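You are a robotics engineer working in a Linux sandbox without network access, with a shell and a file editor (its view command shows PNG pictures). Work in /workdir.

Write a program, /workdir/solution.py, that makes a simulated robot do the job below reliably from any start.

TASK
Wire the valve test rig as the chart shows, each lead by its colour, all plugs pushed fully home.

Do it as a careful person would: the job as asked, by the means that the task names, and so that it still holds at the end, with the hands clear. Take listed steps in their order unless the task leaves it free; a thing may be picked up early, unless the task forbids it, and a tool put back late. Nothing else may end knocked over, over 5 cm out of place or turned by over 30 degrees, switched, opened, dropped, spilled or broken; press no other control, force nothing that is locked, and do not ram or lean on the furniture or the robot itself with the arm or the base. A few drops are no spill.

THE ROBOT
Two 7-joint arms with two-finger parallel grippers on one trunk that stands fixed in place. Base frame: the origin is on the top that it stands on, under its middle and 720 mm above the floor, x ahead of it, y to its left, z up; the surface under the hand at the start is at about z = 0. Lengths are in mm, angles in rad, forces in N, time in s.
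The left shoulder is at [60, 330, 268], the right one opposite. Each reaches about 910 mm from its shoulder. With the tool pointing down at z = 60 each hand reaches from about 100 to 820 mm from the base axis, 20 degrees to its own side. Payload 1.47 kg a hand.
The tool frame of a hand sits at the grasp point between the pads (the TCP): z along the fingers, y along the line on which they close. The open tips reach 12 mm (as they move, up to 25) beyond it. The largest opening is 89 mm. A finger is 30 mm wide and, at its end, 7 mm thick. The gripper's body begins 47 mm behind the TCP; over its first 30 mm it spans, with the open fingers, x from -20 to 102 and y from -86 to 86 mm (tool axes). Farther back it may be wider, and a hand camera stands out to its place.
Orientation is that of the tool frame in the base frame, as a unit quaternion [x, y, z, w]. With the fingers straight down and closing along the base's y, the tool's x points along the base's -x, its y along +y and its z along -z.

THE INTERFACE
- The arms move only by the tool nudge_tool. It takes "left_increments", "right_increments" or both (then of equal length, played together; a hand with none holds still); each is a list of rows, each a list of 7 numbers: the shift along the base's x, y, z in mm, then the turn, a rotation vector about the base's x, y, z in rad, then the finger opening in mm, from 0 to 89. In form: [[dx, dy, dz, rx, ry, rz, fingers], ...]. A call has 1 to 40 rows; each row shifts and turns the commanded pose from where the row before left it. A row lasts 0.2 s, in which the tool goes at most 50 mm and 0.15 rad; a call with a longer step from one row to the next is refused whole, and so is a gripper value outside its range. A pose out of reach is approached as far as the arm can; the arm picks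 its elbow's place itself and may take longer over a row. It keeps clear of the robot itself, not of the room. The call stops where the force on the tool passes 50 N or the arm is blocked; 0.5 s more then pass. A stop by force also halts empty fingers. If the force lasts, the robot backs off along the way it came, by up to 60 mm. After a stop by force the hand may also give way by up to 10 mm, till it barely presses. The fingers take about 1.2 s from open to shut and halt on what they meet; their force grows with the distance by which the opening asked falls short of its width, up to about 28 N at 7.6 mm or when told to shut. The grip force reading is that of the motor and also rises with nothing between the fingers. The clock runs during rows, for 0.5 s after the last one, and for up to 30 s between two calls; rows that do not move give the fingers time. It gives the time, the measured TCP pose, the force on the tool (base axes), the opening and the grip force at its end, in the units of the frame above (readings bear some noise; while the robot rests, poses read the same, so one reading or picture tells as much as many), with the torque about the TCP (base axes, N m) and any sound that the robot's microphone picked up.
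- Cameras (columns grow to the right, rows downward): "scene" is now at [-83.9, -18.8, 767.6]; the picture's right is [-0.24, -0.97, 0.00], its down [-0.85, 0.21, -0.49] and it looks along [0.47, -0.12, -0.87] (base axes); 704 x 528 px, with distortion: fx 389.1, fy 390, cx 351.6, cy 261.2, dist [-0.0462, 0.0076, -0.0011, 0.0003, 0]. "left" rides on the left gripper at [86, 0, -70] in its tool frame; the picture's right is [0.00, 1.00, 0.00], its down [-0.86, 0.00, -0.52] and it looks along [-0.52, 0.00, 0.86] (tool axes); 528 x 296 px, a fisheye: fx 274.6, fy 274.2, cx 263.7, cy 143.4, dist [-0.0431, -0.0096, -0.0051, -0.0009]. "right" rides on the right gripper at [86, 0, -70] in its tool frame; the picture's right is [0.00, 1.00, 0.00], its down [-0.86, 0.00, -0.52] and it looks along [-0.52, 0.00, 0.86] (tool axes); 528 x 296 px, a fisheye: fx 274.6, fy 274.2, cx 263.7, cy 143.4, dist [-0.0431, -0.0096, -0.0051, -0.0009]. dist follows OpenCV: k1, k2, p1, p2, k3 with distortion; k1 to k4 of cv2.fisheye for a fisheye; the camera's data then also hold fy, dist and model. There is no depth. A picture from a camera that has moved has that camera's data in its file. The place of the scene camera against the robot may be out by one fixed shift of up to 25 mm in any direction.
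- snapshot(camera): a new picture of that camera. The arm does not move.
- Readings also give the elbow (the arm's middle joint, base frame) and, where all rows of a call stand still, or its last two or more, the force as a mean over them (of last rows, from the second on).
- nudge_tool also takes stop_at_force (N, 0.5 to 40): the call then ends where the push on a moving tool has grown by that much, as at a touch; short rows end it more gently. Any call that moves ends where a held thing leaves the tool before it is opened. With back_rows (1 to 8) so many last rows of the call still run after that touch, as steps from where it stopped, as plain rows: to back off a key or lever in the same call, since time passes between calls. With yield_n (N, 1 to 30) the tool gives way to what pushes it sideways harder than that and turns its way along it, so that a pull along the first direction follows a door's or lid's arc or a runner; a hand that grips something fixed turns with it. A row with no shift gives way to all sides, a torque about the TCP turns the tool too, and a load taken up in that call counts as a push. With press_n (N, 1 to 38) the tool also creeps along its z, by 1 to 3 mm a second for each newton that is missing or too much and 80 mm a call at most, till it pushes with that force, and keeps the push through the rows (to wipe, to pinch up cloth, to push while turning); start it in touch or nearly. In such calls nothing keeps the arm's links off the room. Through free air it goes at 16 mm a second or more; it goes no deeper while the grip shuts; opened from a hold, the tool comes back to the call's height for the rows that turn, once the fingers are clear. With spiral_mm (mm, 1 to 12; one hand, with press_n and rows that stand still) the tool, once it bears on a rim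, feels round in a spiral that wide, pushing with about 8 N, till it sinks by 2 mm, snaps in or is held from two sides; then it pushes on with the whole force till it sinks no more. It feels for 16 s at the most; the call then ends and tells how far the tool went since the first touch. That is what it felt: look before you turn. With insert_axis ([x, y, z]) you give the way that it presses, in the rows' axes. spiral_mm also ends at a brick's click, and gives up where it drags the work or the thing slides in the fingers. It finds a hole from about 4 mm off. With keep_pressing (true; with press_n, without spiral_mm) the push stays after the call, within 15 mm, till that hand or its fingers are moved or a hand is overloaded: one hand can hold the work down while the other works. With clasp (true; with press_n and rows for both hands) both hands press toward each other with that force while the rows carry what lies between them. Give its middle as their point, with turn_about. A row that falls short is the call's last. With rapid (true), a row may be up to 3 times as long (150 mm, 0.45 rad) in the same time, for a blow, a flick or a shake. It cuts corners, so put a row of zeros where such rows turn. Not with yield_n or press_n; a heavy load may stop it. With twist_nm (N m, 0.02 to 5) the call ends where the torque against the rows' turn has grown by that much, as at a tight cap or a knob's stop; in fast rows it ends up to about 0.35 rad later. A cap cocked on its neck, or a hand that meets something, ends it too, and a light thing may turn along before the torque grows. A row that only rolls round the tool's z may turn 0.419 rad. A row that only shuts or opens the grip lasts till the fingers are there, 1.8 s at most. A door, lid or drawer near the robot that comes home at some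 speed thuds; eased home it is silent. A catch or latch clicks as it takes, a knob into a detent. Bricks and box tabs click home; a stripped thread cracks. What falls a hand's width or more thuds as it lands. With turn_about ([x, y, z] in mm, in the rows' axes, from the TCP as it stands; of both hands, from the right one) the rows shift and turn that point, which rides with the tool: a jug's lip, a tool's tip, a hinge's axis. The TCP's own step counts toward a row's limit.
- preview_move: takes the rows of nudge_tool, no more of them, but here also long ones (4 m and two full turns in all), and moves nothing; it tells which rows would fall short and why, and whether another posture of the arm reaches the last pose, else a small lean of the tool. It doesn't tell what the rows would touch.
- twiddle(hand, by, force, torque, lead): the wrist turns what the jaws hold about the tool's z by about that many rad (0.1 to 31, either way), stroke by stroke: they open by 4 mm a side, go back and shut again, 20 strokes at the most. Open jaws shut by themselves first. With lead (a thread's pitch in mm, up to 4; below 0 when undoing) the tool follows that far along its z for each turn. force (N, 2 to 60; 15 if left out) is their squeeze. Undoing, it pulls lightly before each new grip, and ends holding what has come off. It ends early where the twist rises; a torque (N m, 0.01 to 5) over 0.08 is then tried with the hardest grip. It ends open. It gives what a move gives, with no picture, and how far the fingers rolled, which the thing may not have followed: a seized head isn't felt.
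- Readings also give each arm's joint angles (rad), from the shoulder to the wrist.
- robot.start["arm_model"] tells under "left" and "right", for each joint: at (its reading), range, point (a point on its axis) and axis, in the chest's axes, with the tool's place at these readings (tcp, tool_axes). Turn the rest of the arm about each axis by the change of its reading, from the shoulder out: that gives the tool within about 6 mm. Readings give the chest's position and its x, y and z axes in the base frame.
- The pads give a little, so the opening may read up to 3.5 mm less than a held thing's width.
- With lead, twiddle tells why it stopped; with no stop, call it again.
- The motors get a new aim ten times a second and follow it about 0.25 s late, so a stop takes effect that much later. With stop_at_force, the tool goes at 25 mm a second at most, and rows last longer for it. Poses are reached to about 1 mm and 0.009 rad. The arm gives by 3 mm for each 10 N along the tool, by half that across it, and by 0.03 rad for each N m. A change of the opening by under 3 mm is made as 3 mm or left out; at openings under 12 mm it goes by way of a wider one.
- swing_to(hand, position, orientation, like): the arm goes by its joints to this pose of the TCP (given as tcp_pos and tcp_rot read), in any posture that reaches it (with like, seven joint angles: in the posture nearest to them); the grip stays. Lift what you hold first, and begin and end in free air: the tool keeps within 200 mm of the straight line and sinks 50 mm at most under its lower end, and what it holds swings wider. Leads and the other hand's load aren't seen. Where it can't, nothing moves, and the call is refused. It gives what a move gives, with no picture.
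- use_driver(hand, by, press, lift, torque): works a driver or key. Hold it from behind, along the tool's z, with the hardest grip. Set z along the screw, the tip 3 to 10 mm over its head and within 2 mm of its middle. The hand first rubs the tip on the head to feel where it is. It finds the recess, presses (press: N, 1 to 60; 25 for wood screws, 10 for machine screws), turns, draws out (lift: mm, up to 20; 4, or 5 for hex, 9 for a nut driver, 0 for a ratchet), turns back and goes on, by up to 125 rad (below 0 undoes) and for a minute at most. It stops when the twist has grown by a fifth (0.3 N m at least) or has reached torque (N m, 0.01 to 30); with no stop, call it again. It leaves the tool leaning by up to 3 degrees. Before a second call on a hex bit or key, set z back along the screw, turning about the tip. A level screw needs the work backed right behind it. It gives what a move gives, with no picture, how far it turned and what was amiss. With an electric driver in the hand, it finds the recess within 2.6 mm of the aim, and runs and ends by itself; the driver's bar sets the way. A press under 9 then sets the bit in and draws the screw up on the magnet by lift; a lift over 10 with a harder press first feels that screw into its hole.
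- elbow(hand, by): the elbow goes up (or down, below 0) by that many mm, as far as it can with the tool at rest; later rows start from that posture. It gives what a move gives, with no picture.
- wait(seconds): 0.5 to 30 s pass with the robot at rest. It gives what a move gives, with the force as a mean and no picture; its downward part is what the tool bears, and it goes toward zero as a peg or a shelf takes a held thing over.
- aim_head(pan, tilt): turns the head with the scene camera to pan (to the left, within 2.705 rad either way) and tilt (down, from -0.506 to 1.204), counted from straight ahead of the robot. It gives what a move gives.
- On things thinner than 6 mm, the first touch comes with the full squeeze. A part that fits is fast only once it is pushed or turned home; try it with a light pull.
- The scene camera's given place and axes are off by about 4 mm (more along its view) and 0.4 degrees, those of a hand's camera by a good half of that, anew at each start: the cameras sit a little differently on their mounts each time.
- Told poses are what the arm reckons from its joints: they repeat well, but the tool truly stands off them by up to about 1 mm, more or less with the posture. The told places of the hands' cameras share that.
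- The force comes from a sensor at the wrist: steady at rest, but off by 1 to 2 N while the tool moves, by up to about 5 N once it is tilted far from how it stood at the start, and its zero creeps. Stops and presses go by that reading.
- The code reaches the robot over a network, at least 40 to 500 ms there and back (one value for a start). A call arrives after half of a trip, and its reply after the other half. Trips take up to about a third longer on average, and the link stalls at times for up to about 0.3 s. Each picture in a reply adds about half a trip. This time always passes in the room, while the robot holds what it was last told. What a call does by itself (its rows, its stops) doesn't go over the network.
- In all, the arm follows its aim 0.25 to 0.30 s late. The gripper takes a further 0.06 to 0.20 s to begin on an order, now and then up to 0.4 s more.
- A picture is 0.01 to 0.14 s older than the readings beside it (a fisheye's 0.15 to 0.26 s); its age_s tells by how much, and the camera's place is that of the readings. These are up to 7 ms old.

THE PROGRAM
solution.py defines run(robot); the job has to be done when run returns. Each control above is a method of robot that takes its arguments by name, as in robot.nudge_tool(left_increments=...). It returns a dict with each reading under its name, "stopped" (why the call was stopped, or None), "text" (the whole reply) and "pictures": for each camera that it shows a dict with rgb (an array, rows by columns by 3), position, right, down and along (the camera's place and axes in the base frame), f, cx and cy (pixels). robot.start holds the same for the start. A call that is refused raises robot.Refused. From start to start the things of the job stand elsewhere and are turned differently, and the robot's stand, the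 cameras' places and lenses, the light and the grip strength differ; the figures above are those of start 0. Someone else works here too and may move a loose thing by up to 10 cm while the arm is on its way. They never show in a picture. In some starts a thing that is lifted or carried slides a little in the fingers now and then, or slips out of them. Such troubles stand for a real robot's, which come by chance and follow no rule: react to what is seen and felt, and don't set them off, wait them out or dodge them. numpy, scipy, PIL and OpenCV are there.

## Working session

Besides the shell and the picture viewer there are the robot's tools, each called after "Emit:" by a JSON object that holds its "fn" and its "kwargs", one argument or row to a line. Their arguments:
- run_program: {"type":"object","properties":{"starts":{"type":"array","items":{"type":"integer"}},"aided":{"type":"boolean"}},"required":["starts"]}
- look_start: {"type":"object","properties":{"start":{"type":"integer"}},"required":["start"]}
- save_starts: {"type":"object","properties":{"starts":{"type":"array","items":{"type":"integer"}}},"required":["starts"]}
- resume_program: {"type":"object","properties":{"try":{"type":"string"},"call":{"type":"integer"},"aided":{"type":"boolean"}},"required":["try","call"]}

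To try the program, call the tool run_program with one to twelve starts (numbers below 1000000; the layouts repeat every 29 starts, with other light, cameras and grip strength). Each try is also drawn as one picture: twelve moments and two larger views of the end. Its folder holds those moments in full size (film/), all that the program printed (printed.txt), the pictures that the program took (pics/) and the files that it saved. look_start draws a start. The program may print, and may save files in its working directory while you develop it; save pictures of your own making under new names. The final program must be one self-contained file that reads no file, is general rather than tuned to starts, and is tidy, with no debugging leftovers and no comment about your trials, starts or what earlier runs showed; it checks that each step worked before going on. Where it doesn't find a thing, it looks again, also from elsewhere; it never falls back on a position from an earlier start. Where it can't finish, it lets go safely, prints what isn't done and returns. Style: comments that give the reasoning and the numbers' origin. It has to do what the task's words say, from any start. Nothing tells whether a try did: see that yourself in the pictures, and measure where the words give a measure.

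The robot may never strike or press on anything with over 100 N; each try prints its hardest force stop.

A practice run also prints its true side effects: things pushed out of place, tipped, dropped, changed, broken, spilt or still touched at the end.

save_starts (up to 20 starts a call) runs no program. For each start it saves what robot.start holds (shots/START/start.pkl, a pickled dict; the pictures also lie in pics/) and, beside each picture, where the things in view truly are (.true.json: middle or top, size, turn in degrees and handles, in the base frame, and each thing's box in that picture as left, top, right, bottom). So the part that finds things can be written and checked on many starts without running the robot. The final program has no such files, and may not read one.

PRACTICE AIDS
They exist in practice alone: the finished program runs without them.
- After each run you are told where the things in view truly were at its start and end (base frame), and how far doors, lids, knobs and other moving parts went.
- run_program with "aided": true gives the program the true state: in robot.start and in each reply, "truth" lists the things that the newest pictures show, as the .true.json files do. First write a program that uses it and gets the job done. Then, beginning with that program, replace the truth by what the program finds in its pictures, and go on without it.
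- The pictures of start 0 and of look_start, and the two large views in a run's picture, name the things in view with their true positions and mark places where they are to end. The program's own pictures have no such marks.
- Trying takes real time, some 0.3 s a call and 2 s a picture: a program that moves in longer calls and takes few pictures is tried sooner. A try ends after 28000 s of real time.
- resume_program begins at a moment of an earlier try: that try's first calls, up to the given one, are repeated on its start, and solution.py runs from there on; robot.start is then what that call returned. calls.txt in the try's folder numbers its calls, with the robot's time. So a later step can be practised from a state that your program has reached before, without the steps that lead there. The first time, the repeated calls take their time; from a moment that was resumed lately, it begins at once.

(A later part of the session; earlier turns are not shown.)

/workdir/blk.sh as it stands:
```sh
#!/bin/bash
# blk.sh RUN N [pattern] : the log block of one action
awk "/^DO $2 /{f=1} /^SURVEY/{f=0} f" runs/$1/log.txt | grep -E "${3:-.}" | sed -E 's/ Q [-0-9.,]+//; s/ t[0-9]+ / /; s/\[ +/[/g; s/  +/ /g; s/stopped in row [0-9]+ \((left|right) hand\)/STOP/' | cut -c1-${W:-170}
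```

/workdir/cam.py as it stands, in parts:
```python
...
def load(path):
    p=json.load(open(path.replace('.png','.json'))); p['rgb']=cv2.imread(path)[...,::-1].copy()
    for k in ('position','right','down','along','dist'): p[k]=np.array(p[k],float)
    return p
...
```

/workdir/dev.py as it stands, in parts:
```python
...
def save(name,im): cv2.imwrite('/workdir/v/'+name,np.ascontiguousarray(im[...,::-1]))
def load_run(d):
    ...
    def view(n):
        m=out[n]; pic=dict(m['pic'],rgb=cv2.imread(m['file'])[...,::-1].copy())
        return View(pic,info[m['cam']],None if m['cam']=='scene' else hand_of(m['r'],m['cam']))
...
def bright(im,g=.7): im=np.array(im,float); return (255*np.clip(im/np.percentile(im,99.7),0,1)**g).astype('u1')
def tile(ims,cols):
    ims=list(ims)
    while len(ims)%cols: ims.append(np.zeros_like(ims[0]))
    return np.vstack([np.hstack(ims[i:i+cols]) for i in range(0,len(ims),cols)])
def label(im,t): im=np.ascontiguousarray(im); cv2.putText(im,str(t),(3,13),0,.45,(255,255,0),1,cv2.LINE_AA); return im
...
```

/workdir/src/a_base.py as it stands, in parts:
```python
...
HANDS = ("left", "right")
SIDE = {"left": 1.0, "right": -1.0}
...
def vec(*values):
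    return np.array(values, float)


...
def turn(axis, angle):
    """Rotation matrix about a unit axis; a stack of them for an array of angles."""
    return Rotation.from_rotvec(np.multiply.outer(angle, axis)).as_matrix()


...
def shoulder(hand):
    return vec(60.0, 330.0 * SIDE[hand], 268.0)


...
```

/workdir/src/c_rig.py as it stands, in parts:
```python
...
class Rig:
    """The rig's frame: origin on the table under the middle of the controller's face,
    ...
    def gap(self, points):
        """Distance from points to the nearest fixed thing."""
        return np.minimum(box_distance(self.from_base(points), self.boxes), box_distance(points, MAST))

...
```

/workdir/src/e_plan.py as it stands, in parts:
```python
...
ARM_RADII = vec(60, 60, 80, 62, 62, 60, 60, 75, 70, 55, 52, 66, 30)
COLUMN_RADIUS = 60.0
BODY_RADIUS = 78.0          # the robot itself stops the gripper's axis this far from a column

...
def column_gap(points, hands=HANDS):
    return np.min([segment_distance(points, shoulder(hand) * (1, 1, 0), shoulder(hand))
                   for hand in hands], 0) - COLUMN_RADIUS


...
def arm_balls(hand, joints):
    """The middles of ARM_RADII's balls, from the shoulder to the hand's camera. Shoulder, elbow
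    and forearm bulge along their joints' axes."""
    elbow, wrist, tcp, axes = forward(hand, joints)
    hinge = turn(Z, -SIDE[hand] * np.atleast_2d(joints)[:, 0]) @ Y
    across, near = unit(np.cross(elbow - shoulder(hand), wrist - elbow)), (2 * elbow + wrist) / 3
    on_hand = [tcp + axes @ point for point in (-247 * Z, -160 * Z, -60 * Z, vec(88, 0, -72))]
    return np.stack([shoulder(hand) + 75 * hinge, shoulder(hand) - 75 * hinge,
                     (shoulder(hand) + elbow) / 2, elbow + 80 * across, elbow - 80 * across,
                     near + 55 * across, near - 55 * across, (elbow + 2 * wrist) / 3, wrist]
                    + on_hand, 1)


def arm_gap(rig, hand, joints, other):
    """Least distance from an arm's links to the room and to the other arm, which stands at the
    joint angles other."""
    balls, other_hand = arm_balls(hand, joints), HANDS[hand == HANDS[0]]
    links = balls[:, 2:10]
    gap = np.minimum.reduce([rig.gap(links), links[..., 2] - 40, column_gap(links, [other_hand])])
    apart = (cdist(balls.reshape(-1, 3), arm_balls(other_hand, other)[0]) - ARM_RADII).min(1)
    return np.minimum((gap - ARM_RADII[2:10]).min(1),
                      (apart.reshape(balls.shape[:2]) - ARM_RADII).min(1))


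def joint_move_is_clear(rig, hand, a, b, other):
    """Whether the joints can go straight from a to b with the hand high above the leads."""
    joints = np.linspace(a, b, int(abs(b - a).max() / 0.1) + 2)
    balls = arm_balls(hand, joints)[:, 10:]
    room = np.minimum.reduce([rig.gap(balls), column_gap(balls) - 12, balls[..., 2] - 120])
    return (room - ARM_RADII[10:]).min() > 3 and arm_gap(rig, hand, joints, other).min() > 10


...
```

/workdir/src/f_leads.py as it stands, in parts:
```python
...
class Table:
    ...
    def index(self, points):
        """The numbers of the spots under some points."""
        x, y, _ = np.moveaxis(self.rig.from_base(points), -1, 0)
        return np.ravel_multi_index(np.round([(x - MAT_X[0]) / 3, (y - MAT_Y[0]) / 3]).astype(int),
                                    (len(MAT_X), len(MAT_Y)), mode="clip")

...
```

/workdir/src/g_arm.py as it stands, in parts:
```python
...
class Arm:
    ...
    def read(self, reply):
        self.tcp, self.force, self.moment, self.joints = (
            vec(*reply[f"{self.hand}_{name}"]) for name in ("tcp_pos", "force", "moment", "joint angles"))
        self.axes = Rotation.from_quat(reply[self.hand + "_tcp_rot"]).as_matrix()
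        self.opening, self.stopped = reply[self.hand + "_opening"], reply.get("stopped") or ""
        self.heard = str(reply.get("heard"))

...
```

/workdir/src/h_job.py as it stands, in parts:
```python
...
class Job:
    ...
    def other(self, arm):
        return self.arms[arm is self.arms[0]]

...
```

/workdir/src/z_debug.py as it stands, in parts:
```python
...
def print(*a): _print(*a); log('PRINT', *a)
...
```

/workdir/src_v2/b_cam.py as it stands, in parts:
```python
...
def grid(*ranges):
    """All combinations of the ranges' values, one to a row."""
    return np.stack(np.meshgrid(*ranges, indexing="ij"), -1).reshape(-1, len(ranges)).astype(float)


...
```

```bash
cd /workdir; cat >> t47.py <<'E'
def balls(f):
    w,F4,F5,F6,t,R=f; return np.stack([w,t-247*R[:,:,2],t-160*R[:,:,2],t-60*R[:,:,2],t+R@vec(88,0,-72)],1)
Ba,Br=balls(a),balls(r); rad=vec(55,52,66,66,30)
res=[]
for c in grid(np.arange(-60,41,10),np.arange(40,141,10),np.arange(-40,61,10)):
    da,dr=np.linalg.norm(Ba-c,axis=2),np.linalg.norm(Br-c,axis=2)
    for r8 in range(100,190,4):
        left=dr[:,0]>r8; r10=(dr[left,2].max() if left.any() else 0)
        res.append((((da[:,0]<r8+3)|(da[:,2]<r10+3)).sum(),*c,r8,r10))
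for x in sorted(res)[:15]: print(np.array(x))
print([x for x in sorted(res) if x[1]==0 and x[3]==0][:5])
E
python3 t47.py | tail -16 | sed 's/np.float64//g; s/np.int64//g'
```

```text
[ 71.   -10.   100.     0.   136.   180.91]
[ 72.   -50.    70.   -10.   184.   220.72]
[ 73.   -60.    80.   -10.   188.   227.01]
[ 74.   -20.    90.     0.   148.   191.98]
[ 75.   -50.    80.   -10.   180.   217.86]
[ 75.   -10.    90.     0.   140.   183.26]
[ 75.   -10.   110.     0.   136.   179.09]
[ 75.    0.  110.    0.  128.  170.3]
[ 76.   -30.    90.     0.   156.   200.82]
[ 76.   -10.   100.     0.   140.   180.91]
[ 76.     0.   120.     0.   128.   168.95]
[ 77.   -50.    60.   -10.   188.   224.07]
[ 77.  -30.   70.    0.  164.  206.5]
[ 77.   -20.    80.     0.   152.   194.71]
[ 77.    0.  100.    0.  128.  173.4]
[((75), (0.0), (110.0), (0.0), 128, (170.29674399278485)), ((76), (0.0), (120.0), (0.0), 128, (168.94672495945213)), ((77), (0.0), (100.0), (0.0), 128, (173.4028037537279)), ((80), (0.0), (110.0), (0.0), 132, (170.29674399278485)), ((84), (0.0), (90.0), (0.0), 132, (177.02000927794472))]
```

```bash
cd /workdir; python3 - <<'E'
s=open('src/e_plan.py').read()
s=s.replace('''    hinge = turn(Z, -SIDE[hand] * np.atleast_2d(joints)[:, 0]) @ Y
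''','''    hinge = turn(Z, -SIDE[hand] * np.atleast_2d(joints)[:, 0]) @ Y * -SIDE[hand]
''')
s=s.replace('''np.stack([shoulder(hand) + 75 * hinge, shoulder(hand) - 75 * hinge,''','''np.stack([shoulder(hand) + 110 * hinge, shoulder(hand) - 60 * hinge,''')
old=s[s.index('def arm_gap('):s.index('def joint_move_is_clear')]
new='''def arm_gap(rig, hand, joints, other):
    """Least distance from an arm's links to the room, to its own shoulder and to the other arm,
    which stands at the joint angles other."""
    other_hand = HANDS[hand == HANDS[0]]
    balls, others = arm_balls(hand, joints), arm_balls(other_hand, other)[0]
    links = balls[:, 2:10]
    room = np.minimum.reduce([rig.gap(links), links[..., 2] - 40, column_gap(links, [other_hand])])
    apart = (cdist(balls.reshape(-1, 3), others) - ARM_RADII).min(1).reshape(balls.shape[:2])
    folded = [np.linalg.norm(balls[:, (8, 10)] - motor, axis=2) - MOTOR_ROOM
              for motor in (balls[:, :1], others[0])]
    return np.hstack([room - ARM_RADII[2:10], apart - ARM_RADII, *folded]).min(1)


'''
s=s.replace(old,new)
s=s.replace('''COLUMN_RADIUS = 60.0
''','''MOTOR_ROOM = vec(122, 164)  # the robot keeps its wrist and its flange this far from a shoulder's motor
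COLUMN_RADIUS = 60.0
''')
open('src/e_plan.py','w').write(s)
E
cat > t48.py <<'E'
exec(open('dev.py').read())
C=pickle.load(open('refused.pkl','rb'))
for s,n,h,q0,q1,err in C:
    M=pickle.load(open(f'runs/025_start{s}/meta.pkl','rb'))['info']; rig=Rig(*M['rig']); print(s,n,arm_gap(rig,h,np.array([q0,q1]),M['home'][h=='left']).round(),end='; ')
E
python3 t48.py; echo; for s in 4 9 11 13 16 18 19 22; do echo == $s; grep -E "^(DO|PRINT)" runs/025_start$s/log.txt | sed -E 's/socket \[[^]]*\] aim \[[^]]*\]//; s/\[ +/[/g; s/  +/ /g' | cut -c1-150 | grep -B1 -E "^PRINT" | grep -v '^--' | paste -s -d' \n' | grep -v 'cannot go'; done
```

```text
4 458 [ 75. 108.]; 4 471 [ 73. 107.]; 4 514 [76.  6.]; 4 716 [  2. -36.]; 4 730 [ 63. -49.]; 4 898 [ 82. 118.]; 4 911 [134. -36.]; 4 922 [137. -35.]; 4 967 [ 79. 127.]; 4 980 [ 80. -51.]; 4 995 [  5. -36.]; 4 1061 [  3. -25.]; 9 104 [32.  3.]; 9 137 [29.  5.]; 9 298 [ 3. -2.]; 9 331 [ 4. -2.]; 9 567 [0. 2.]; 9 597 [ 13. -21.]; 9 713 [ 17. -11.]; 9 744 [20. -8.]; 9 928 [28. -5.]; 9 965 [28. -8.]; 9 1002 [ 4. -2.]; 9 1041 [ 5. -4.]; 11 517 [-75. -86.]; 11 558 [ 43. -48.]; 11 795 [-75. -68.]; 16 384 [ 13. -20.]; 16 399 [  5. -32.]; 16 412 [151. -35.]; 16 545 [22.  6.]; 16 657 [29. -9.]; 16 909 [156. -33.]; 19 146 [16. 12.]; 22 78 [ 30. -20.]; 22 116 [ 18. -10.]; 
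== 4
DO 681 connect right CAMERA TRIGGER [-109.1 -205.4 27.1 -82.8 10. 0. ] PRINT CAMERA TRIGGER: the lead is not where it was seen
DO 696 connect right CAMERA TRIGGER [-109.2 -205.8 27.1 -83.6 10. 0. ] PRINT CAMERA TRIGGER: the lead is not where it was seen
PRINT Not plugged in: CAMERA TRIGGER, VALVE B HEAT
== 9
DO 153 tow right TRIGGER [-32.5 -127.3 29.1 327.3 32.1 0. ] [-86.2 -85.9 29.1 275.8 32.1 0. ] PRINT TRIGGER: the fingers did not take hold cleanly
DO 178 tow right TRIGGER [-32.6 -109.3 29.1 326.2 32.1 0. ] [-102.2 -67.9 29.1 274.6 32.1 0. ] PRINT TRIGGER: a finger came down on something
DO 199 tow right TRIGGER [-32.5 -109.4 29.1 328.2 32.1 0. ] [-102.2 -67.9 29.1 276.7 32.1 0. ] PRINT TRIGGER: no room for the fingers
DO 1242 connect right TRIGGER [-104.9 -189.5 27.1 -330.7 10. 0. ] PRINT TRIGGER: a finger came down on something
DO 1334 connect right VALVE B DRIVE [-185.5 -254.8 27.8 -73.6 14. 0. ] PRINT Not plugged in: HEAT A, TRIGGER
== 11
DO 209 connect left DRIVE B [-139.4 -72.4 27.1 80. 10. 0. ] PRINT DRIVE B: no room for the fingers
DO 367 connect left DRIVE A [-78.9 146.7 27.1 112.2 10. 0. ] PRINT DRIVE A: the lead is not where it was seen
DO 382 connect left DRIVE A [-81.3 151.5 27.1 112.2 10. 0. ] PRINT DRIVE A: the lead is not where it was seen
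DO 477 connect left VALVE A HEAT [-145.8 275.5 27.8 42.1 14. 0. ] PRINT VALVE A HEAT: no room for the fingers
DO 535 connect left VALVE A HEAT [-170.6 292.9 27.8 71.4 14. 0. ] PRINT VALVE A HEAT: no room for the fingers
DO 634 connect left VALVE B DRIVE [-185.5 -178.7 27.8 60. 14. 0. ] PRINT VALVE B DRIVE: the lead is not where it was seen
DO 649 connect left VALVE B DRIVE [-184.9 -176.2 27.8 65.7 14. 0. ] PRINT VALVE B DRIVE: the lead is not where it was seen
DO 664 connect right VALVE B DRIVE [-115.7 -103.3 27.8 -122.9 14. 0. ] PRINT VALVE B DRIVE: the lead is not where it was seen
DO 679 connect left LIGHT POWER [-149. 311.5 27.1 80.7 10. 0. ] PRINT LIGHT POWER: no room for the fingers
DO 694 tow right CAMERA TRIGGER [-60.4 -343.7 26.3 138.2 5.7 0. ] [-100.4 -351.7 26.3 138.2 5.7 0. ] PRINT CAMERA TRIGGER: no room for the fingers
DO 712 tow right CAMERA TRIGGER [-60.2 -344.6 26.3 143.7 5.7 0. ] [-100.2 -352.7 26.3 143.7 5.7 0. ] PRINT CAMERA TRIGGER: no room for the fingers
DO 757 connect left DRIVE A [-67.9 82.2 27.1 0.7 10. 0. ] PRINT DRIVE A: no room for the fingers
PRINT Not plugged in: VALVE B HEAT, LIGHT POWER, DRIVE A, VALVE A HEAT, VALVE B DRIVE, CAMERA TRIGGER
== 13
DO 69 connect right HEAT A [-94.7 105.3 27.1 -97.8 10. 0. ] PRINT HEAT A: no room for the fingers
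DO 115 connect left TRIGGER [-83.9 15.9 27.1 87.9 10. 0. ] PRINT TRIGGER: a finger came down on something
DO 224 connect left DRIVE B [-113.6 -114.3 27.1 85.7 10. 0. ] PRINT DRIVE B: no room for the fingers
DO 836 connect left DRIVE B [-114.6 -127.8 27.1 60. 10. 0. ] PRINT All twelve plugs are home.
== 16
DO 205 connect left DRIVE B [-107.5 -67.3 27.1 83.6 10. 0. ] PRINT DRIVE B: no room for the fingers
DO 220 tow left DRIVE B [-108. -101.5 26.3 270.2 5.7 0. ] [-99.9 -77.5 26.3 270.2 5.7 0. ] PRINT DRIVE B: the lead is not where it was seen
DO 275 connect right LIGHT [-95.7 141.4 27.1 -90. 10. 0. ] PRINT LIGHT: a finger came down on something
DO 470 connect left VALVE A HEAT [-190.4 306.4 27.8 70. 14. 0. ] PRINT VALVE A HEAT: no room for the fingers
DO 514 connect left VALVE A HEAT [-201.8 251.1 27.8 81.4 14. 0. ] PRINT VALVE A HEAT: no room for the fingers
DO 792 connect left DRIVE B [-131.4 -51.5 27.1 39.3 10. 0. ] PRINT DRIVE B: a finger came down on something
DO 1101 connect right DRIVE A [-229.1 9.5 27.1 -108.6 10. 0. ] PRINT Not plugged in: CAMERA TRIGGER
== 18
DO 558 connect left LIGHT POWER [-62.9 340.8 27.1 70. 10. 0. ] PRINT LIGHT POWER: no room for the fingers
DO 621 connect left LIGHT POWER [-63. 340.3 27.1 68.6 10. 0. ] PRINT Not plugged in: VALVE A HEAT
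== 19
DO 48 tow left HEAT A [-35.4 10.9 29.1 -38.7 32.1 0. ] [-120.8 36.5 29.1 -90.3 32.1 0. ] PRINT HEAT A: a finger came down on something
DO 71 tow right HEAT A [-34.8 25.2 29.1 36.6 32.1 0. ] [-120.3 48.4 29.1 88.2 32.1 0. ] PRINT HEAT A: a finger came down on something
DO 101 tow left HEAT A [-35.4 10.9 29.1 -38.7 32.1 0. ] [-120.8 36.5 29.1 -90.3 32.1 0. ] PRINT HEAT A: a finger came down on something
PRINT Not plugged in: TRIGGER, DRIVE B, LIGHT, DRIVE A, HEAT B, VALVE A HEAT, VALVE B HEAT, VALVE A DRIVE, VALVE B DRIVE, LIGHT POWER, CAMERA TRIGGER,
== 22
DO 39 tow left HEAT A [-35.4 73.1 29.1 38.3 32.1 0. ] [-89.2 127.8 29.1 89.8 32.1 0. ] PRINT HEAT A: a finger came down on something
PRINT Not plugged in: TRIGGER, DRIVE B, LIGHT, DRIVE A, HEAT B, VALVE A HEAT, VALVE B HEAT, VALVE A DRIVE, VALVE B DRIVE, LIGHT POWER, CAMERA TRIGGER,
```

```bash
cd /workdir; (python3 fake.py $(seq 0 2 28) > f1.txt 2>&1 &) ; python3 fake.py $(seq 1 2 28) > f2.txt 2>&1; sleep 20; sort -n f1.txt f2.txt | cut -c1-330
```

```text
0 [ 423 -138] OK 15 c381 4s/1s tL:HA(-59,86,-93|b25 t0.6 s-0.3 d40) tR:VBH(-253,-273,-112|b62 t0.1 s0.0 d25) !unreachable
1 [423 -38] OK 18 c492 6s/1s tL:T(-53,-119,100|b27 t0.6 s0.5 d82) tL:DA(-340,-33,-107|b63 t0.6 s-0.3 d56) tL:DA(-339,-50,-138|b64 t0.1 s0.0 d34) tL:DA(-333,-55,-149|b44 t0.1 s0.0 d25) tL:CT(-4,-401,-74|b43 t0.6 s0.5 d45) tR:CT(-17,-402,-42|b22 t0.1 s0.0 d41)
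2 [ 423 -138] OK 17 c489 6s/2s tR:HA(-64,41,-93|b26 t0.6 s0.0 d25) tR:T(-42,-117,102|b25 t0.6 s0.9 d76) tL:VAH(-42,397,86|b41 t0.6 s0.0 d25) !unreachable tR:CT(-9,-395,-57|b60 t0.6 s0.0 d57)
3 [ 423 -138] OK 15 c368 4s/1s tL:HA(-44,60,-85|b25 t0.6 s-0.5 d46) tR:T(-59,-87,91|b43 t0.6 s0.3 d46) !unreachable
4 [423  12] OK 16 c411 4s/1s !no room for  tL:DB(-114,-109,89|b24 t0.1 s0.0 d72) tL:DA(-312,8,-106|b23 t0.1 s0.0 d34)
5 [423 -38] OK 22 c450 4s/1s tL:T(-59,-94,75|b24 t0.1 s0.0 d25) !no room for  tR:DA(-169,114,-90|b136 t0.1 s0.0 d68) !no room for  !no room for  tR:VBD(-142,-345,-71|b44 t0.1 s0.0 d61) tL:VAD(-173,317,96|b24 t0.1 s0.0 d25)
6 [423 -38] OK 20 c527 9s/1s tL:HA(-64,43,-93|b24 t0.6 s-0.3 d46) tL:T(-42,-89,98|b23 t0.6 s0.5 d54) tR:HB(-332,41,105|b25 t0.6 s0.0 d57) tL:HB(-289,14,90|b24 t0.1 s0.0 d25) tL:VAH(-48,370,87|b61 t0.1 s0.0 d41) tL:VBH(-236,-285,-108|b25 t0.1 s0.0 d25) tL:VAD(-224,287,104|b25 t0.1 s0.0 d25) tR:CT(-5,-406,-63|b24 t0.6 s0.3 d46)
7 [ 373 -138] OK 15 c458 8s/2s tR:HA(-54,8,-92|b26 t0.6 s-0.5 d95) tL:T(-110,50,97|b24 t0.1 s0.0 d25) L:T-15 tL:VAH(-40,389,99|b23 t0.6 s0.3 d33)
8 [ 423 -138] OK 19 c417 4s/1s !no room for  tL:HA(-70,111,-96|b25 t0.1 s0.0 d76) tL:T(-35,-57,88|b43 t0.6 s0.7 d55) !unreachable !unreachable tL:LP(-38,345,74|b61 t0.6 s0.0 d41)
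9 [373 112] OK 17 c537 13s/5s tL:HA(-40,114,-96|b25 t0.6 s-0.9 d57) tR:T(-28,-60,90|b136 t0.6 s0.5 d188) tL:VAH(-27,404,62|b27 t0.6 s0.0 d34) tR:VBH(-195,-302,-99|b83 t0.1 s0.0 d122) tR:CT(-95,-314,-24|b25 t0.1 s0.0 d25) R:CT-15
10 [ 323 -188] OK 18 c518 6s/1s tL:HA(-37,108,-90|b25 t0.6 s0.9 d79) R:T+15 !no room for  tR:DB(-89,-146,101|b26 t0.1 s0.0 d57) tR:VBD(-56,-372,-72|b25 t0.1 s0.0 d25) tR:VBH(-178,-311,-97|b24 t0.1 s0.0 d72)
11 [423  12] OK 27 c568 9s/1s tL:HA(-33,70,-88|b24 t0.6 s-0.9 d89) tL:T(-55,-107,103|b26 t0.6 s0.3 d40) !no room for  !no room for  tL:DA(-80,141,-91|b43 t0.1 s0.0 d91) !no room for  tL:HB(-87,41,69|b25 t0.1 s0.0 d57) tL:DB(-135,-63,75|b135 t0.1 s0.0 d122) tL:VBH(-214,-298,-113|b24 t0.1 s0.0 d25) tR:VBD(-239,-309,-97|b25 t0.1 s0
12 [ 423 -138] OK 16 c397 5s/2s tL:HA(-40,99,-95|b25 t0.6 s-0.7 d53) tL:VAH(-19,412,65|b43 t0.6 s0.0 d41) tL:VBH(-263,-267,-116|b62 t0.6 s0.0 d69) !unreachable
13 [ 423 -138] OK 21 c439 4s/1s tL:HA(-55,104,-95|b203 t0.6 s-0.5 d201) !no room for  tR:DB(-114,-112,87|b164 t0.1 s0.0 d90) tL:L(-36,18,-82|b25 t0.6 s-0.9 d54) !no room for  tR:VBH(-151,-325,-92|b22 t0.1 s0.0 d25) !unreachable
14 [ 423 -138] OK 20 c425 4s/1s !no room for  tL:HA(-141,-45,-99|b25 t0.1 s0.0 d25) !no room for  tR:VBH(-160,-293,-80|b60 t0.1 s0.0 d47) !unreachable tL:LP(-47,366,69|b42 t0.1 s0.0 d41)
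15 [ 423 -138] OK 18 c407 4s/1s !no room for  tL:HA(-88,102,-91|b25 t0.1 s0.0 d69) tL:T(-62,-43,92|b42 t0.6 s0.3 d24) tR:VBH(-248,-276,-114|b23 t0.1 s0.0 d25) !unreachable
16 [ 373 -138] OK 23 c543 8s/1s tL:HA(-30,51,-89|b25 t0.6 s0.7 d89) tL:T(-66,18,95|b25 t0.6 s0.3 d25) !no room for  tL:L(-93,125,-93|b61 t0.1 s0.0 d61) !no room for  tL:VAH(-36,381,80|b60 t0.1 s0.0 d57) tR:VBH(-216,-300,-108|b26 t0.6 s0.3 d24) tL:CT(-30,-342,-82|b25 t0.6 s0.5 d55) tL:L(-100,101,-40|b130 t0.1 s0.0 d183)
17 [423 -38] OK 18 c480 6s/1s tL:T(-41,-121,98|b24 t0.6 s0.7 d60) tL:VAH(-51,390,86|b41 t0.1 s0.0 d25) tL:VBH(-242,-285,-114|b24 t0.1 s0.0 d25) tL:CT(-12,-398,-62|b60 t0.6 s0.0 d47) tR:CT(-24,-398,-43|b43 t0.1 s0.0 d34) tR:CT(-34,-405,-49|b43 t0.1 s0.0 d25)
18 [ 423 -138] OK 28 c570 6s/1s tL:HA(-62,114,-106|b62 t0.6 s-0.3 d60) !no room for  tL:HA(-82,139,-74|b41 t0.1 s0.0 d25) tL:VAH(32,450,66|b24 t0.1 s0.0 d25) !unreachable tL:LP(-43,375,72|b44 t0.1 s0.0 d41) tR:CT(-40,-400,-85|b42 t0.6 s0.0 d25) tR:CT(-44,-400,-61|b25 t0.1 s0.0 d25) !no room for  tL:HA(-93,115,6|b60 t0.1 s0.0 d47
19 [ 373 -188] OK 34 c703 16s/2s tR:HA(-31,-42,-90|b61 t0.6 s-0.7 d95) !no room for  tL:HA(-94,1,-66|b24 t0.1 s0.0 d25) tL:T(-77,26,88|b21 t0.1 s0.0 d60) tL:T(-88,79,71|b25 t0.1 s0.0 d91) R:T-15 L:L-15 !no room for  tL:L(-87,136,-102|b60 t0.1 s0.0 d34) !no room for  tL:DA(-292,-37,-102|b42 t0.1 s0.0 d69) tL:VAH(-32,319,97|b100 t
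20 [423 -88] OK 13 c347 2s/0s tL:HA(-39,86,-94|b25 t0.6 s-0.9 d54)
21 [423 -38] OK 22 c506 6s/1s tL:HA(-35,2,-88|b26 t0.6 s0.5 d59) tL:DA(-308,-11,-108|b43 t0.1 s0.0 d41) tL:VAH(-40,354,83|b43 t0.6 s0.0 d72) !no room for  tL:VAH(-70,340,33|b24 t0.1 s0.0 d41) !no room for  tR:VBD(-154,-362,-90|b24 t0.1 s0.0 d34) tL:LP(-54,367,68|b25 t0.1 s0.0 d61)
22 [423 -38] OK 19 c466 5s/1s tL:HA(-29,24,-86|b24 t0.6 s-0.9 d89) tL:L(-43,142,-89|b24 t0.6 s-0.7 d102) !no room for  tL:VAH(-55,396,97|b25 t0.6 s0.0 d72) tL:VAD(-236,287,110|b25 t0.1 s0.0 d25) tL:VBD(-253,-311,-109|b42 t0.1 s0.0 d41)
23 [ 373 -188] OK 17 c485 4s/1s tR:T(-40,-74,89|b26 t0.6 s0.7 d91) !no room for  tR:VBH(-166,-320,-95|b24 t0.1 s0.0 d34) tR:CT(-42,-366,-84|b41 t0.1 s0.0 d41)
24 [423 -88] OK 24 c507 5s/1s tL:HA(-47,104,-88|b23 t0.6 s-0.5 d91) tL:T(-48,24,91|b25 t0.6 s0.7 d39) !no room for  tL:L(-107,125,-105|b23 t0.1 s0.0 d41) !no room for  !no room for  tR:VBH(-178,-316,-97|b26 t0.1 s0.0 d25) tL:CT(-34,-348,-110|b89 t0.1 s0.0 d105) tL:LP(-52,366,66|b23 t0.1 s0.0 d25)
25 [ 423 -138] OK 17 c378 4s/1s tL:HA(-67,94,-92|b21 t0.1 s0.0 d25) !no room for  tL:HB(-102,-130,105|b62 t0.1 s0.0 d91) !unreachable
26 [423 -38] OK 24 c513 6s/1s !no room for  tL:DA(-286,-56,-97|b63 t0.1 s0.0 d57) !no room for  tL:HB(-324,62,106|b62 t0.1 s0.0 d69) tL:VAH(-36,386,84|b63 t0.6 s0.0 d41) !no room for  tL:VBH(-219,-284,-97|b105 t0.1 s0.0 d120) tL:VBD(-251,-320,-113|b26 t0.6 s0.0 d41) tR:CT(-50,-388,-70|b40 t0.1 s0.0 d25)
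27 [423 -38] OK 22 c484 8s/3s !no room for  tR:DB(-112,-116,89|b64 t0.1 s0.0 d41) !no room for  tL:L(-90,125,-103|b40 t0.1 s0.0 d79) tR:HB(-317,60,99|b61 t0.1 s0.0 d57) tL:VBH(-257,-265,-112|b42 t0.1 s0.0 d41) tR:VBH(-234,-261,-136|b27 t0.1 s0.0 d45) tL:LP(-43,373,68|b23 t0.1 s0.0 d41)
28 [ 423 -138] OK 20 c517 6s/1s tL:HA(-35,16,-83|b24 t0.6 s-0.9 d53) tR:T(-54,-115,93|b24 t0.6 s0.5 d38) !no room for  tR:DB(-142,-96,92|b165 t0.1 s0.0 d91) tL:L(-82,106,-103|b41 t0.1 s0.0 d82) !unreachable tL:LP(-22,369,69|b63 t0.1 s0.0 d57)
```

```bash
cd /workdir; cat t41.py; W=200 ./blk.sh 025_start19 48 | tail -14;  W=200 ./blk.sh 025_start22 39 | tail -12 | head -8; W=200 ./blk.sh 025_start22 62 'take|touch|lift' | tail -7
```

```text
exec(open('dev.py').read())
rig,M,view=load_run('runs/'+sys.argv[1]); ims=[]
for n in map(int,sys.argv[2:]): ims.append(label(bright(view(n).picture['rgb']),f"{n} {M[n]['who']}"))
save('a.png',tile(ims,3))
59 take<tow l nudge stop [1.4 0.1 -7. ] -> [340.6 -177.2 47.9] [-38.7 0.2 -32.2] F [-3.6 1.2 1.5] M [3 -2 4] op 27.2 g 0.1 gap 59 q4 2.08 q7 -1.48 
60 touch_down<take l nudge stop [0.7 -0.5 -22.8] -> [341.3 -177.7 33.6] [-38.7 0.1 -32.1] F [-2.1 -0.8 -1.2] M [3 4 1] op 27.2 g 0.0 gap 51 q4 2.06 q7 -1.45 STOP: the force on the tool changed by as m
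PRINT HEAT A: a finger came down on something
61 let_go<work l nudge [0. 0. 25.] -> [340.5 -177.7 58. ] [-38.8 0. -31.9] F [-4.2 0.6 -2.3] M [4 6 6] op 27.2 g 0.0 gap 64 q4 2.08 q7 -1.51 
62 park<let_go l swing -> [339.8 -177.5 102.2] [-38.7 -0.3 -31.5] F [-3.1 0.5 -1.3] M [4 3 6] op 27.2 g 0.1 gap 95 q4 2.11 q7 -1.66 
63 park<let_go l swing -> [302.5 -177.7 146.6] [-38.6 0.1 -31.9] F [-0.2 -0.2 -0.1] M [1 -3 2] op 27.2 g 0.0 gap 100 q4 2.18 q7 -1.75 
64 park<let_go l swing -> [264.8 -178.1 189.5] [-38.6 0.2 -31.8] F [0. -0.1 0. ] M [1 0 -1] op 27.2 g 0.0 gap 82 q4 2.22 q7 -1.89 
65 park<let_go l swing -> [405.9 45.8 319.9] [-2.8 17.3 -19.3] F [-0.3 -0.3 0. ] M [4 -3 0] op 27.2 g 0.0 gap 114 q4 2.00 q7 -2.25 
66 park<let_go l swing -> [279.7 213.8 450. ] [-2.3 0.1 19.6] F [-0.2 -0.1 -0.1] M [2 -2 -1] op 27.2 g 0.1 gap 229 q4 1.76 q7 -2.60 
67 scene_view<survey snap scene
68 survey<work l nudge [0. 0. 0.] -> [279.7 213.8 450.1] [-2.3 -0.1 20. ] F [-0.3 0. 0. ] M [0 -5 0] op 27.2 g 0.0 gap 229 q4 1.76 q7 -2.61 
69 survey<work snap left
70 survey<work r nudge [0. 0. 0.] -> [279.7 -586.7 449.9] [-75.1 -0.1 20. ] F [0.2 0.1 -0.3] M [2 5 8] op 24.3 g 0.0 gap 60 q4 1.42 q7 2.92 
71 survey<work snap right
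PRINT HEAT A: a finger came down on something
52 let_go<work l nudge [0. 0. 25.] -> [390.2 36.5 63.8] [38.2 0. -32. ] F [-1.4 -0.3 1.1] M [-7 1 -4] op 26.8 g 0.1 gap 145 q4 2.29 q7 -0.78 
53 park<let_go l swing -> [390.3 36.6 103.2] [38.1 -0.1 -32. ] F [-0.9 0.7 0.8] M [-11 -1 -6] op 26.8 g 0.0 gap 147 q4 2.29 q7 -0.85 
54 park<let_go l swing -> [351.5 37.1 146.1] [38.1 -0.1 -31.9] F [-0.2 0.7 0.7] M [-11 2 -5] op 26.8 g 0.1 gap 99 q4 2.36 q7 -1.05 
55 park<let_go l swing -> [313. 36.7 190.1] [38.2 0. -32.2] F [0. 0.5 0.8] M [-10 5 -3] op 26.8 g 0.0 gap 66 q4 2.38 q7 -1.25 
56 park<let_go l swing -> [358.7 194.6 353.2] [45.7 10. -15. ] F [-0.4 -0.2 0.1] M [2 -4 -2] op 26.8 g 0.0 gap 147 q4 2.10 q7 -1.85 
57 park<let_go l swing -> [279.8 364.5 450.3] [34.8 0. 20.1] F [0.3 0. -0.6] M [-1 8 -1] op 26.8 g 0.0 gap 238 q4 1.82 q7 -2.44 
58 scene_view<survey snap scene
72 take<tow l nudge [0. 0. 0.] -> [390. 39.3 54.2] [-38.6 0.1 -32.1] F [0.2 0.7 0.2] M [-7 4 -4] op 26.8 g 0.2 gap 120 q4 2.67 q7 2.30 
73 take<tow snap left
74 take<tow l nudge stop [-0.1 0.1 -7.1] -> [390.1 39.5 47.2] [-38.5 0.1 -32.1] F [-0.2 1. 0.4] M [-11 0 -4] op 26.8 g 0.0 gap 117 q4 2.67 q7 2.30 
75 touch_down<take l nudge stop [-0.2 -0.1 -22.1] -> [389.6 39.3 29.2] [-38.6 0.1 -32.1] F [0.1 1. 0.8] M [-9 7 -6] op 26.8 g 0.1 gap 101 q4 2.66 q7 2.31 STOP: the force on the tool changed by as much
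76 take<tow l nudge [0. 0. 0.] -> [389.6 39.3 29.1] [-38.6 0.1 -32.1] F [0.4 1.1 0.1] M [-12 6 -9] op 3.6 g 28.3 gap 101 q4 2.66 q7 2.31 
77 lift<tow l nudge stop [0. 0. 25.] -> [389.1 39.8 53.4] [-38.5 0.1 -32. ] F [0.4 1.3 -0.5] M [-8 6 -7] op 3.6 g 27.8 gap 119 q4 2.67 q7 2.30 
80 touch_down<let_go l nudge stop [0. 0. -28.1] -> [389.3 39.6 28.9] [-38.6 0.1 -32.1] F [0.2 0.8 0.8] M [-7 3 -4] op 3.6 g 27.8 gap 101 q4 2.66 q7 2.31 STOP: the force on the tool changed by as much 
```

```bash
cd /workdir; for r in "19 48" "19 71" "22 39" "9 178" "9 153" "13 115" "16 275" "16 792" "9 1242"; do set -- $r; echo "-- $r"; W=130 ./blk.sh 025_start$1 $2 'DO|snap|touch_down<take|take<[a-z]* . nudge stop' | head -5; done
```

```text
-- 19 48
DO 48 tow left HEAT A socket [374.2 -76. 40. ] aim [0. 0. 0.] [-35.4 10.9 29.1 -38.7 32.1 0. ] [-120.8 36.5 29.1 -90.3 32.1 0. ]
55 take<tow snap left
58 take<tow snap left
59 take<tow l nudge stop [1.4 0.1 -7. ] -> [340.6 -177.2 47.9] [-38.7 0.2 -32.2] F [-3.6 1.2 1.5] M [3 -2 4] op 27.2 g 0.1 gap 59 
60 touch_down<take l nudge stop [0.7 -0.5 -22.8] -> [341.3 -177.7 33.6] [-38.7 0.1 -32.1] F [-2.1 -0.8 -1.2] M [3 4 1] op 27.2 g 0
-- 19 71
DO 71 tow right HEAT A socket [374.2 -76. 40. ] aim [0. 0. 0.] [-34.8 25.2 29.1 36.6 32.1 0. ] [-120.3 48.4 29.1 88.2 32.1 0. ]
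82 take<tow snap right
85 take<tow snap right
86 take<tow r nudge stop [1.5 -0.1 -6.3] -> [343.3 -164.5 51.4] [36.6 0.2 -32.4] F [-1.7 0.2 0.5] M [4 3 6] op 27.2 g 0.0 gap 134 
87 touch_down<take r nudge stop [1.3 0.8 -26.3] -> [343.1 -164.3 51.4] [36.6 0.2 -32.2] F [-1.4 0.6 0.3] M [4 4 8] op 27.2 g 0.1 g
-- 22 39
DO 39 tow left HEAT A socket [423.2 74.9 40. ] aim [0. 0. 0.] [-35.4 73.1 29.1 38.3 32.1 0. ] [-89.2 127.8 29.1 89.8 32.1 0. ]
46 take<tow snap left
49 take<tow snap left
50 take<tow l nudge stop [1.3 0.2 -7.4] -> [390.2 35. 46.9] [38.3 0. -32.2] F [-2.7 -0.7 1.6] M [-7 2 -6] op 26.8 g 0.0 gap 140 q4
51 touch_down<take l nudge stop [0.3 0.7 -21.8] -> [390.3 36.3 39. ] [38.3 0. -32.2] F [-1.1 0.9 0.5] M [-15 5 -6] op 26.8 g 0.0 g
-- 9 178
DO 178 tow right TRIGGER socket [374.2 -0.4 40. ] aim [0. 0. 0.] [-32.6 -109.3 29.1 326.2 32.1 0. ] [-102.2 -67.9 29.1 274.6 32.1 
184 take<tow snap right
187 take<tow snap right
188 take<tow r nudge stop [2.6 -1.5 -8.2] -> [346.3 2.8 50.5] [-33.8 -0.2 -32.1] F [-1.8 -0.1 0.6] M [-5 -2 1] op 26.5 g 0.0 gap 9
189 touch_down<take r nudge stop [0.9 0.5 -25.4] -> [346.9 3.5 49.9] [-33.7 0. -32.1] F [-2.7 0.3 0.4] M [-4 -5 2] op 26.5 g 0.1 g
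-- 9 153
DO 153 tow right TRIGGER socket [374.2 -0.4 40. ] aim [0. 0. 0.] [-32.5 -127.3 29.1 327.3 32.1 0. ] [-86.2 -85.9 29.1 275.8 32.1 0
160 take<tow snap right
163 take<tow snap right
164 take<tow r nudge stop [2.5 -0.8 -8. ] -> [346.9 -14.2 46.6] [-32.5 -0.1 -32.1] F [-3.8 1.7 1.1] M [-6 -2 2] op 27.5 g 0.0 gap 
165 touch_down<take r nudge stop [0.2 -0.6 -21.5] -> [347.2 -16.9 30.5] [-32.7 0.1 -31.8] F [-2.7 -0.4 -1.2] M [-8 -1 -2] op 27.2 
-- 13 115
DO 115 connect left TRIGGER socket [425.2 -252. 40. ] aim [0. 0. 0.] [-83.9 15.9 27.1 87.9 10. 0. ]
122 take<connect snap left
125 take<connect snap left
126 take<connect l nudge stop [-0.3 0.4 -7.3] -> [339.7 -122.7 45. ] [86.5 0.1 -9.8] F [0.1 -0.4 -0.1] M [7 4 1] op 23.5 g 0.1 gap
127 touch_down<take l nudge stop [-0.2 0.3 -21.9] -> [339.6 -122.9 35.7] [86.5 0.1 -9.8] F [-0.3 -0.4 -0.2] M [11 1 1] op 23.5 g 0
-- 16 275
DO 275 connect right LIGHT socket [374. -70.8 40. ] aim [0.2 0.1 0.1] [-95.7 141.4 27.1 -90. 10. 0. ]
283 take<connect snap right
286 take<connect snap right
287 take<connect r nudge stop [-0.1 0.1 -6.8] -> [277.3 -2.3 45.3] [-92. 0.1 -10.1] F [0.2 0.1 0.5] M [-3 0 0] op 23.6 g 0.0 gap 9
288 touch_down<take r nudge stop [-0.2 0. -22.2] -> [277.6 -2.2 34.3] [-92.4 -0. -9.7] F [0. -0.1 1.9] M [-2 -3 1] op 23.2 g 0.0 g
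-- 16 792
DO 792 connect left DRIVE B socket [374.5 -205.7 40. ] aim [-0. 0.5 -0. ] [-131.4 -51.5 27.1 39.3 10. 0. ]
798 take<connect snap left
801 take<connect snap left
802 take<connect l nudge stop [1.2 2.2 -7.4] -> [245.3 -186.4 44.6] [41. 0.1 -10. ] F [-0.6 0. 0. ] M [2 -9 -4] op 23.6 g 0.0 gap 
803 touch_down<take l nudge stop [-0.2 0.5 -21.5] -> [246.1 -186.7 30.4] [40.5 -0. -10. ] F [-0.4 0.4 1.6] M [4 -11 -4] op 23.6 g 
-- 9 1242
DO 1242 connect right TRIGGER socket [374.2 -0.4 40. ] aim [0.4 -0.1 0.5] [-104.9 -189.5 27.1 -330.7 10. 0. ]
1251 take<connect snap right
1254 take<connect snap right
1255 take<connect r nudge stop [1.2 0.7 -7. ] -> [272.8 -75.1 45.8] [28.5 0.4 -9.9] F [-0.4 -0.7 -0.6] M [11 -8 4] op 23.6 g 0.1 g
1256 touch_down<take r nudge stop [0.1 -0.5 -22.7] -> [273.5 -75.3 33.4] [28.5 0.4 -9.9] F [-0.1 -0.7 0.5] M [14 -9 4] op 23.6 g 0
```

```bash
cd /workdir; cat > t41.py <<'E'
exec(open('dev.py').read())
ims=[]
for a in sys.argv[1:]:
    if '_' in a: rig,M,view=load_run('runs/'+a); tag=a[9:]; continue
    n=int(a); ims.append(label(cv2.resize(bright(view(n).picture['rgb']),(528,296)),f"{tag}: {n} {M[n]['who']}"))
save('a.png',tile(ims,3))
E
python3 t41.py 025_start19 58 85 025_start22 49 73 025_start9 187 163 1254 025_start13 125 025_start16 286 801; grep -h -m2 -A3 -E "^(58|85) " runs/025_start19/log.txt | head -1;  W=200 ./blk.sh 025_start19 48 'take<tow' ; W=200 ./blk.sh 025_start19 71 'take'
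```

```text
58 take<tow snap left
49 take<tow l nudge [0. 0. 0.] -> [280.2 213.6 450. ] [-2.2 -0.2 20.1] F [-0.5 -0.2 -0.2] M [3 -6 -2] op 27.2 g 0.1 gap 229 q4 1.76 q7 -2.60 
54 take<tow l nudge [0. 0. 0.] -> [339.3 -177.9 103.6] [-38.6 -0.2 -32.2] F [-0.2 -0.2 -0.1] M [2 2 1] op 27.2 g 0.0 gap 97 q4 2.11 q7 -1.66 
55 take<tow snap left
57 take<tow l nudge [0. 0. 0.] -> [339.9 -177.8 54.1] [-38.7 -0.2 -31.8] F [-2.3 -0.5 -0.3] M [2 2 0] op 27.2 g 0.1 gap 62 q4 2.08 q7 -1.50 
58 take<tow snap left
59 take<tow l nudge stop [1.4 0.1 -7. ] -> [340.6 -177.2 47.9] [-38.7 0.2 -32.2] F [-3.6 1.2 1.5] M [3 -2 4] op 27.2 g 0.1 gap 59 q4 2.08 q7 -1.48 
72 take<tow r nudge [0. 0. 0.] -> [279.7 -586.7 449.8] [-75.1 -0.1 20. ] F [0.2 0.1 -0.2] M [2 4 8] op 27.2 g 0.0 gap 60 q4 1.42 q7 2.92 
73 approach<take r swing -> [449.2 -504.2 481.1] [-29. 8.1 -16. ] F [0.3 -0.3 0. ] M [2 4 -1] op 27.2 g 0.0 gap 150 q4 1.67 q7 2.69 
74 approach<take r swing -> [520.4 -347.2 579.7] [5.5 5.3 -53.1] F [0.9 -0.6 0.7] M [2 9 7] op 27.2 g 0.0 gap 51 q4 1.91 q7 2.43 
75 approach<take r swing -> [485.3 -254.5 650.3] [22.4 6.5 -82.8] F [0.2 -0.6 0.2] M [-3 4 13] op 27.2 g 0.1 gap 78 q4 2.15 q7 2.15 
76 approach<take r swing -> [463.9 -226.4 587.1] [27.5 18.7 -90.6] F [0. -0.7 0.3] M [-6 6 16] op 27.2 g 0.1 gap 201 q4 2.39 q7 1.90 
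77 approach<take r swing -> [416.5 -162.2 387.9] [23.9 22.5 -67.4] F [0.1 -0.5 0.1] M [0 2 11] op 27.2 g 0.0 gap 174 q4 2.64 q7 1.66 
78 approach<take r swing -> [264.4 -163.5 189.8] [36.6 -0.2 -32.1] F [0.5 -0.3 -0.1] M [3 5 5] op 27.2 g 0.1 gap 121 q4 2.87 q7 1.35 
79 approach<take r swing -> [302.1 -164.2 146.9] [36.6 -0.2 -32. ] F [0.2 -0.1 0. ] M [0 2 3] op 27.2 g 0.0 gap 145 q4 2.92 q7 1.47 
80 approach<take r swing -> [339.4 -163.4 103.5] [36.5 -0.3 -31.9] F [0. -0.3 -0.1] M [4 -1 4] op 27.2 g 0.1 gap 169 q4 2.95 q7 1.68 
81 take<tow r nudge [0. 0. 0.] -> [339.2 -163.4 103.7] [36.6 -0.2 -32.1] F [0.2 -0.2 -0.2] M [3 0 4] op 27.2 g 0.0 gap 169 q4 2.95 q7 1.68 
82 take<tow snap right
83 travel<take r swing -> [343.2 -163.7 53.4] [36.5 -0.1 -32. ] F [-1.5 -0.1 0. ] M [4 8 6] op 27.2 g 0.0 gap 136 q4 3.02 q7 1.99 
84 take<tow r nudge [0. 0. 0.] -> [343.1 -163.6 53.4] [36.6 -0.1 -31.9] F [-2.1 0.3 -0.9] M [5 8 7] op 27.2 g 0.1 gap 136 q4 3.02 q7 1.98 
85 take<tow snap right
86 take<tow r nudge stop [1.5 -0.1 -6.3] -> [343.3 -164.5 51.4] [36.6 0.2 -32.4] F [-1.7 0.2 0.5] M [4 3 6] op 27.2 g 0.0 gap 134 q4 3.03 q7 1.99 STOP: the force on the tool changed by as much as was 
87 touch_down<take r nudge stop [1.3 0.8 -26.3] -> [343.1 -164.3 51.4] [36.6 0.2 -32.2] F [-1.4 0.6 0.3] M [4 4 8] op 27.2 g 0.1 gap 134 q4 3.03 q7 1.99 STOP: the force on the tool changed by as much 
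```

View /workdir/v/a.png

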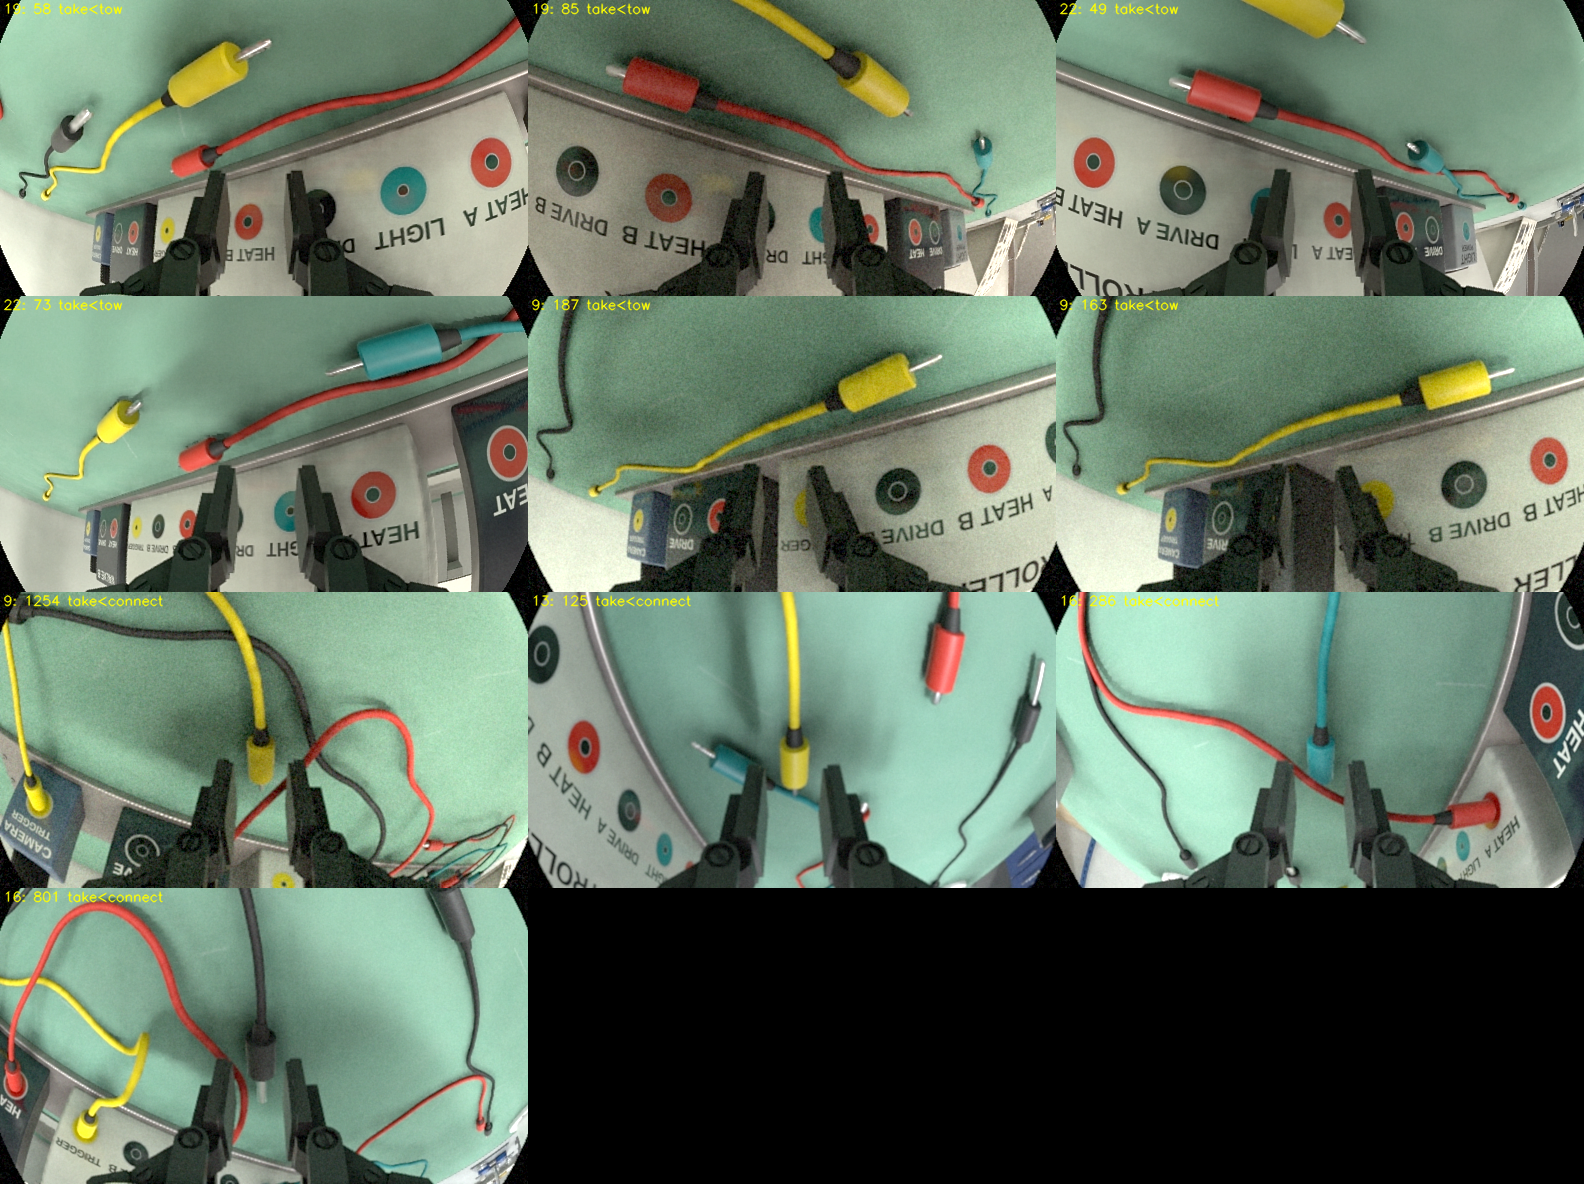

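```bash
cd /workdir; for r in "11 367" "11 382" "11 634" "11 649" "11 664" "11 757" "4 681" "16 220" "11 694"; do set -- $r; echo -n "$r: "; W=130 ./blk.sh 025_start$1 $2 'snap' | head -2 | awk '{printf "%s ",$1}'; echo; done; grep -E "^SURVEY (362|629|659|752)" runs/025_start11/log.txt
```

```text
11 367: 373 378 
11 382: 388 393 
11 634: 640 645 
11 649: 655 660 
11 664: 670 675 
11 757: 763 768 
4 681: 687 692 
16 220: 228 231 
11 694: 702 708 
SURVEY 362 DRIVEA:(-82,155,112|0.61) HEATB:(-87,37,67|0.89) VAHEAT:(-62,389,58|0.94) VBHEAT:(-213,-294,-110|0.91) VADRIVE:(-76,497,89|0.85) VBDRIVE:(-181,-172,62|0.43) LIGHTPOWER:(-150,352,89|0.85) CAMERATRIGGER:(-31,-378,-61|0.78)
SURVEY 629 VBHEAT:(-208,-287,-104|0.91) VBDRIVE:(-180,-169,60|0.44) LIGHTPOWER:(-147,320,81|0.78) CAMERATRIGGER:(-32,-377,-61|0.80) DRIVEA:(-63,83,-2|0.43) VAHEAT:(-167,303,71|0.95)
SURVEY 659 VBHEAT:(-208,-287,-105|0.90) VBDRIVE:(-122,-113,-123|0.42) LIGHTPOWER:(-148,320,81|0.78) CAMERATRIGGER:(-32,-377,-61|0.80) DRIVEA:(-62,82,-2|0.45) VAHEAT:(-167,303,70|0.93)
SURVEY 752 VBHEAT:(-208,-287,-104|0.90) LIGHTPOWER:(-148,320,81|0.76) DRIVEA:(-59,82,1|0.45) VAHEAT:(-167,303,71|0.94) VBDRIVE:(-180,-169,61|0.45) CAMERATRIGGER:(-66,-380,-56|0.78)
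```

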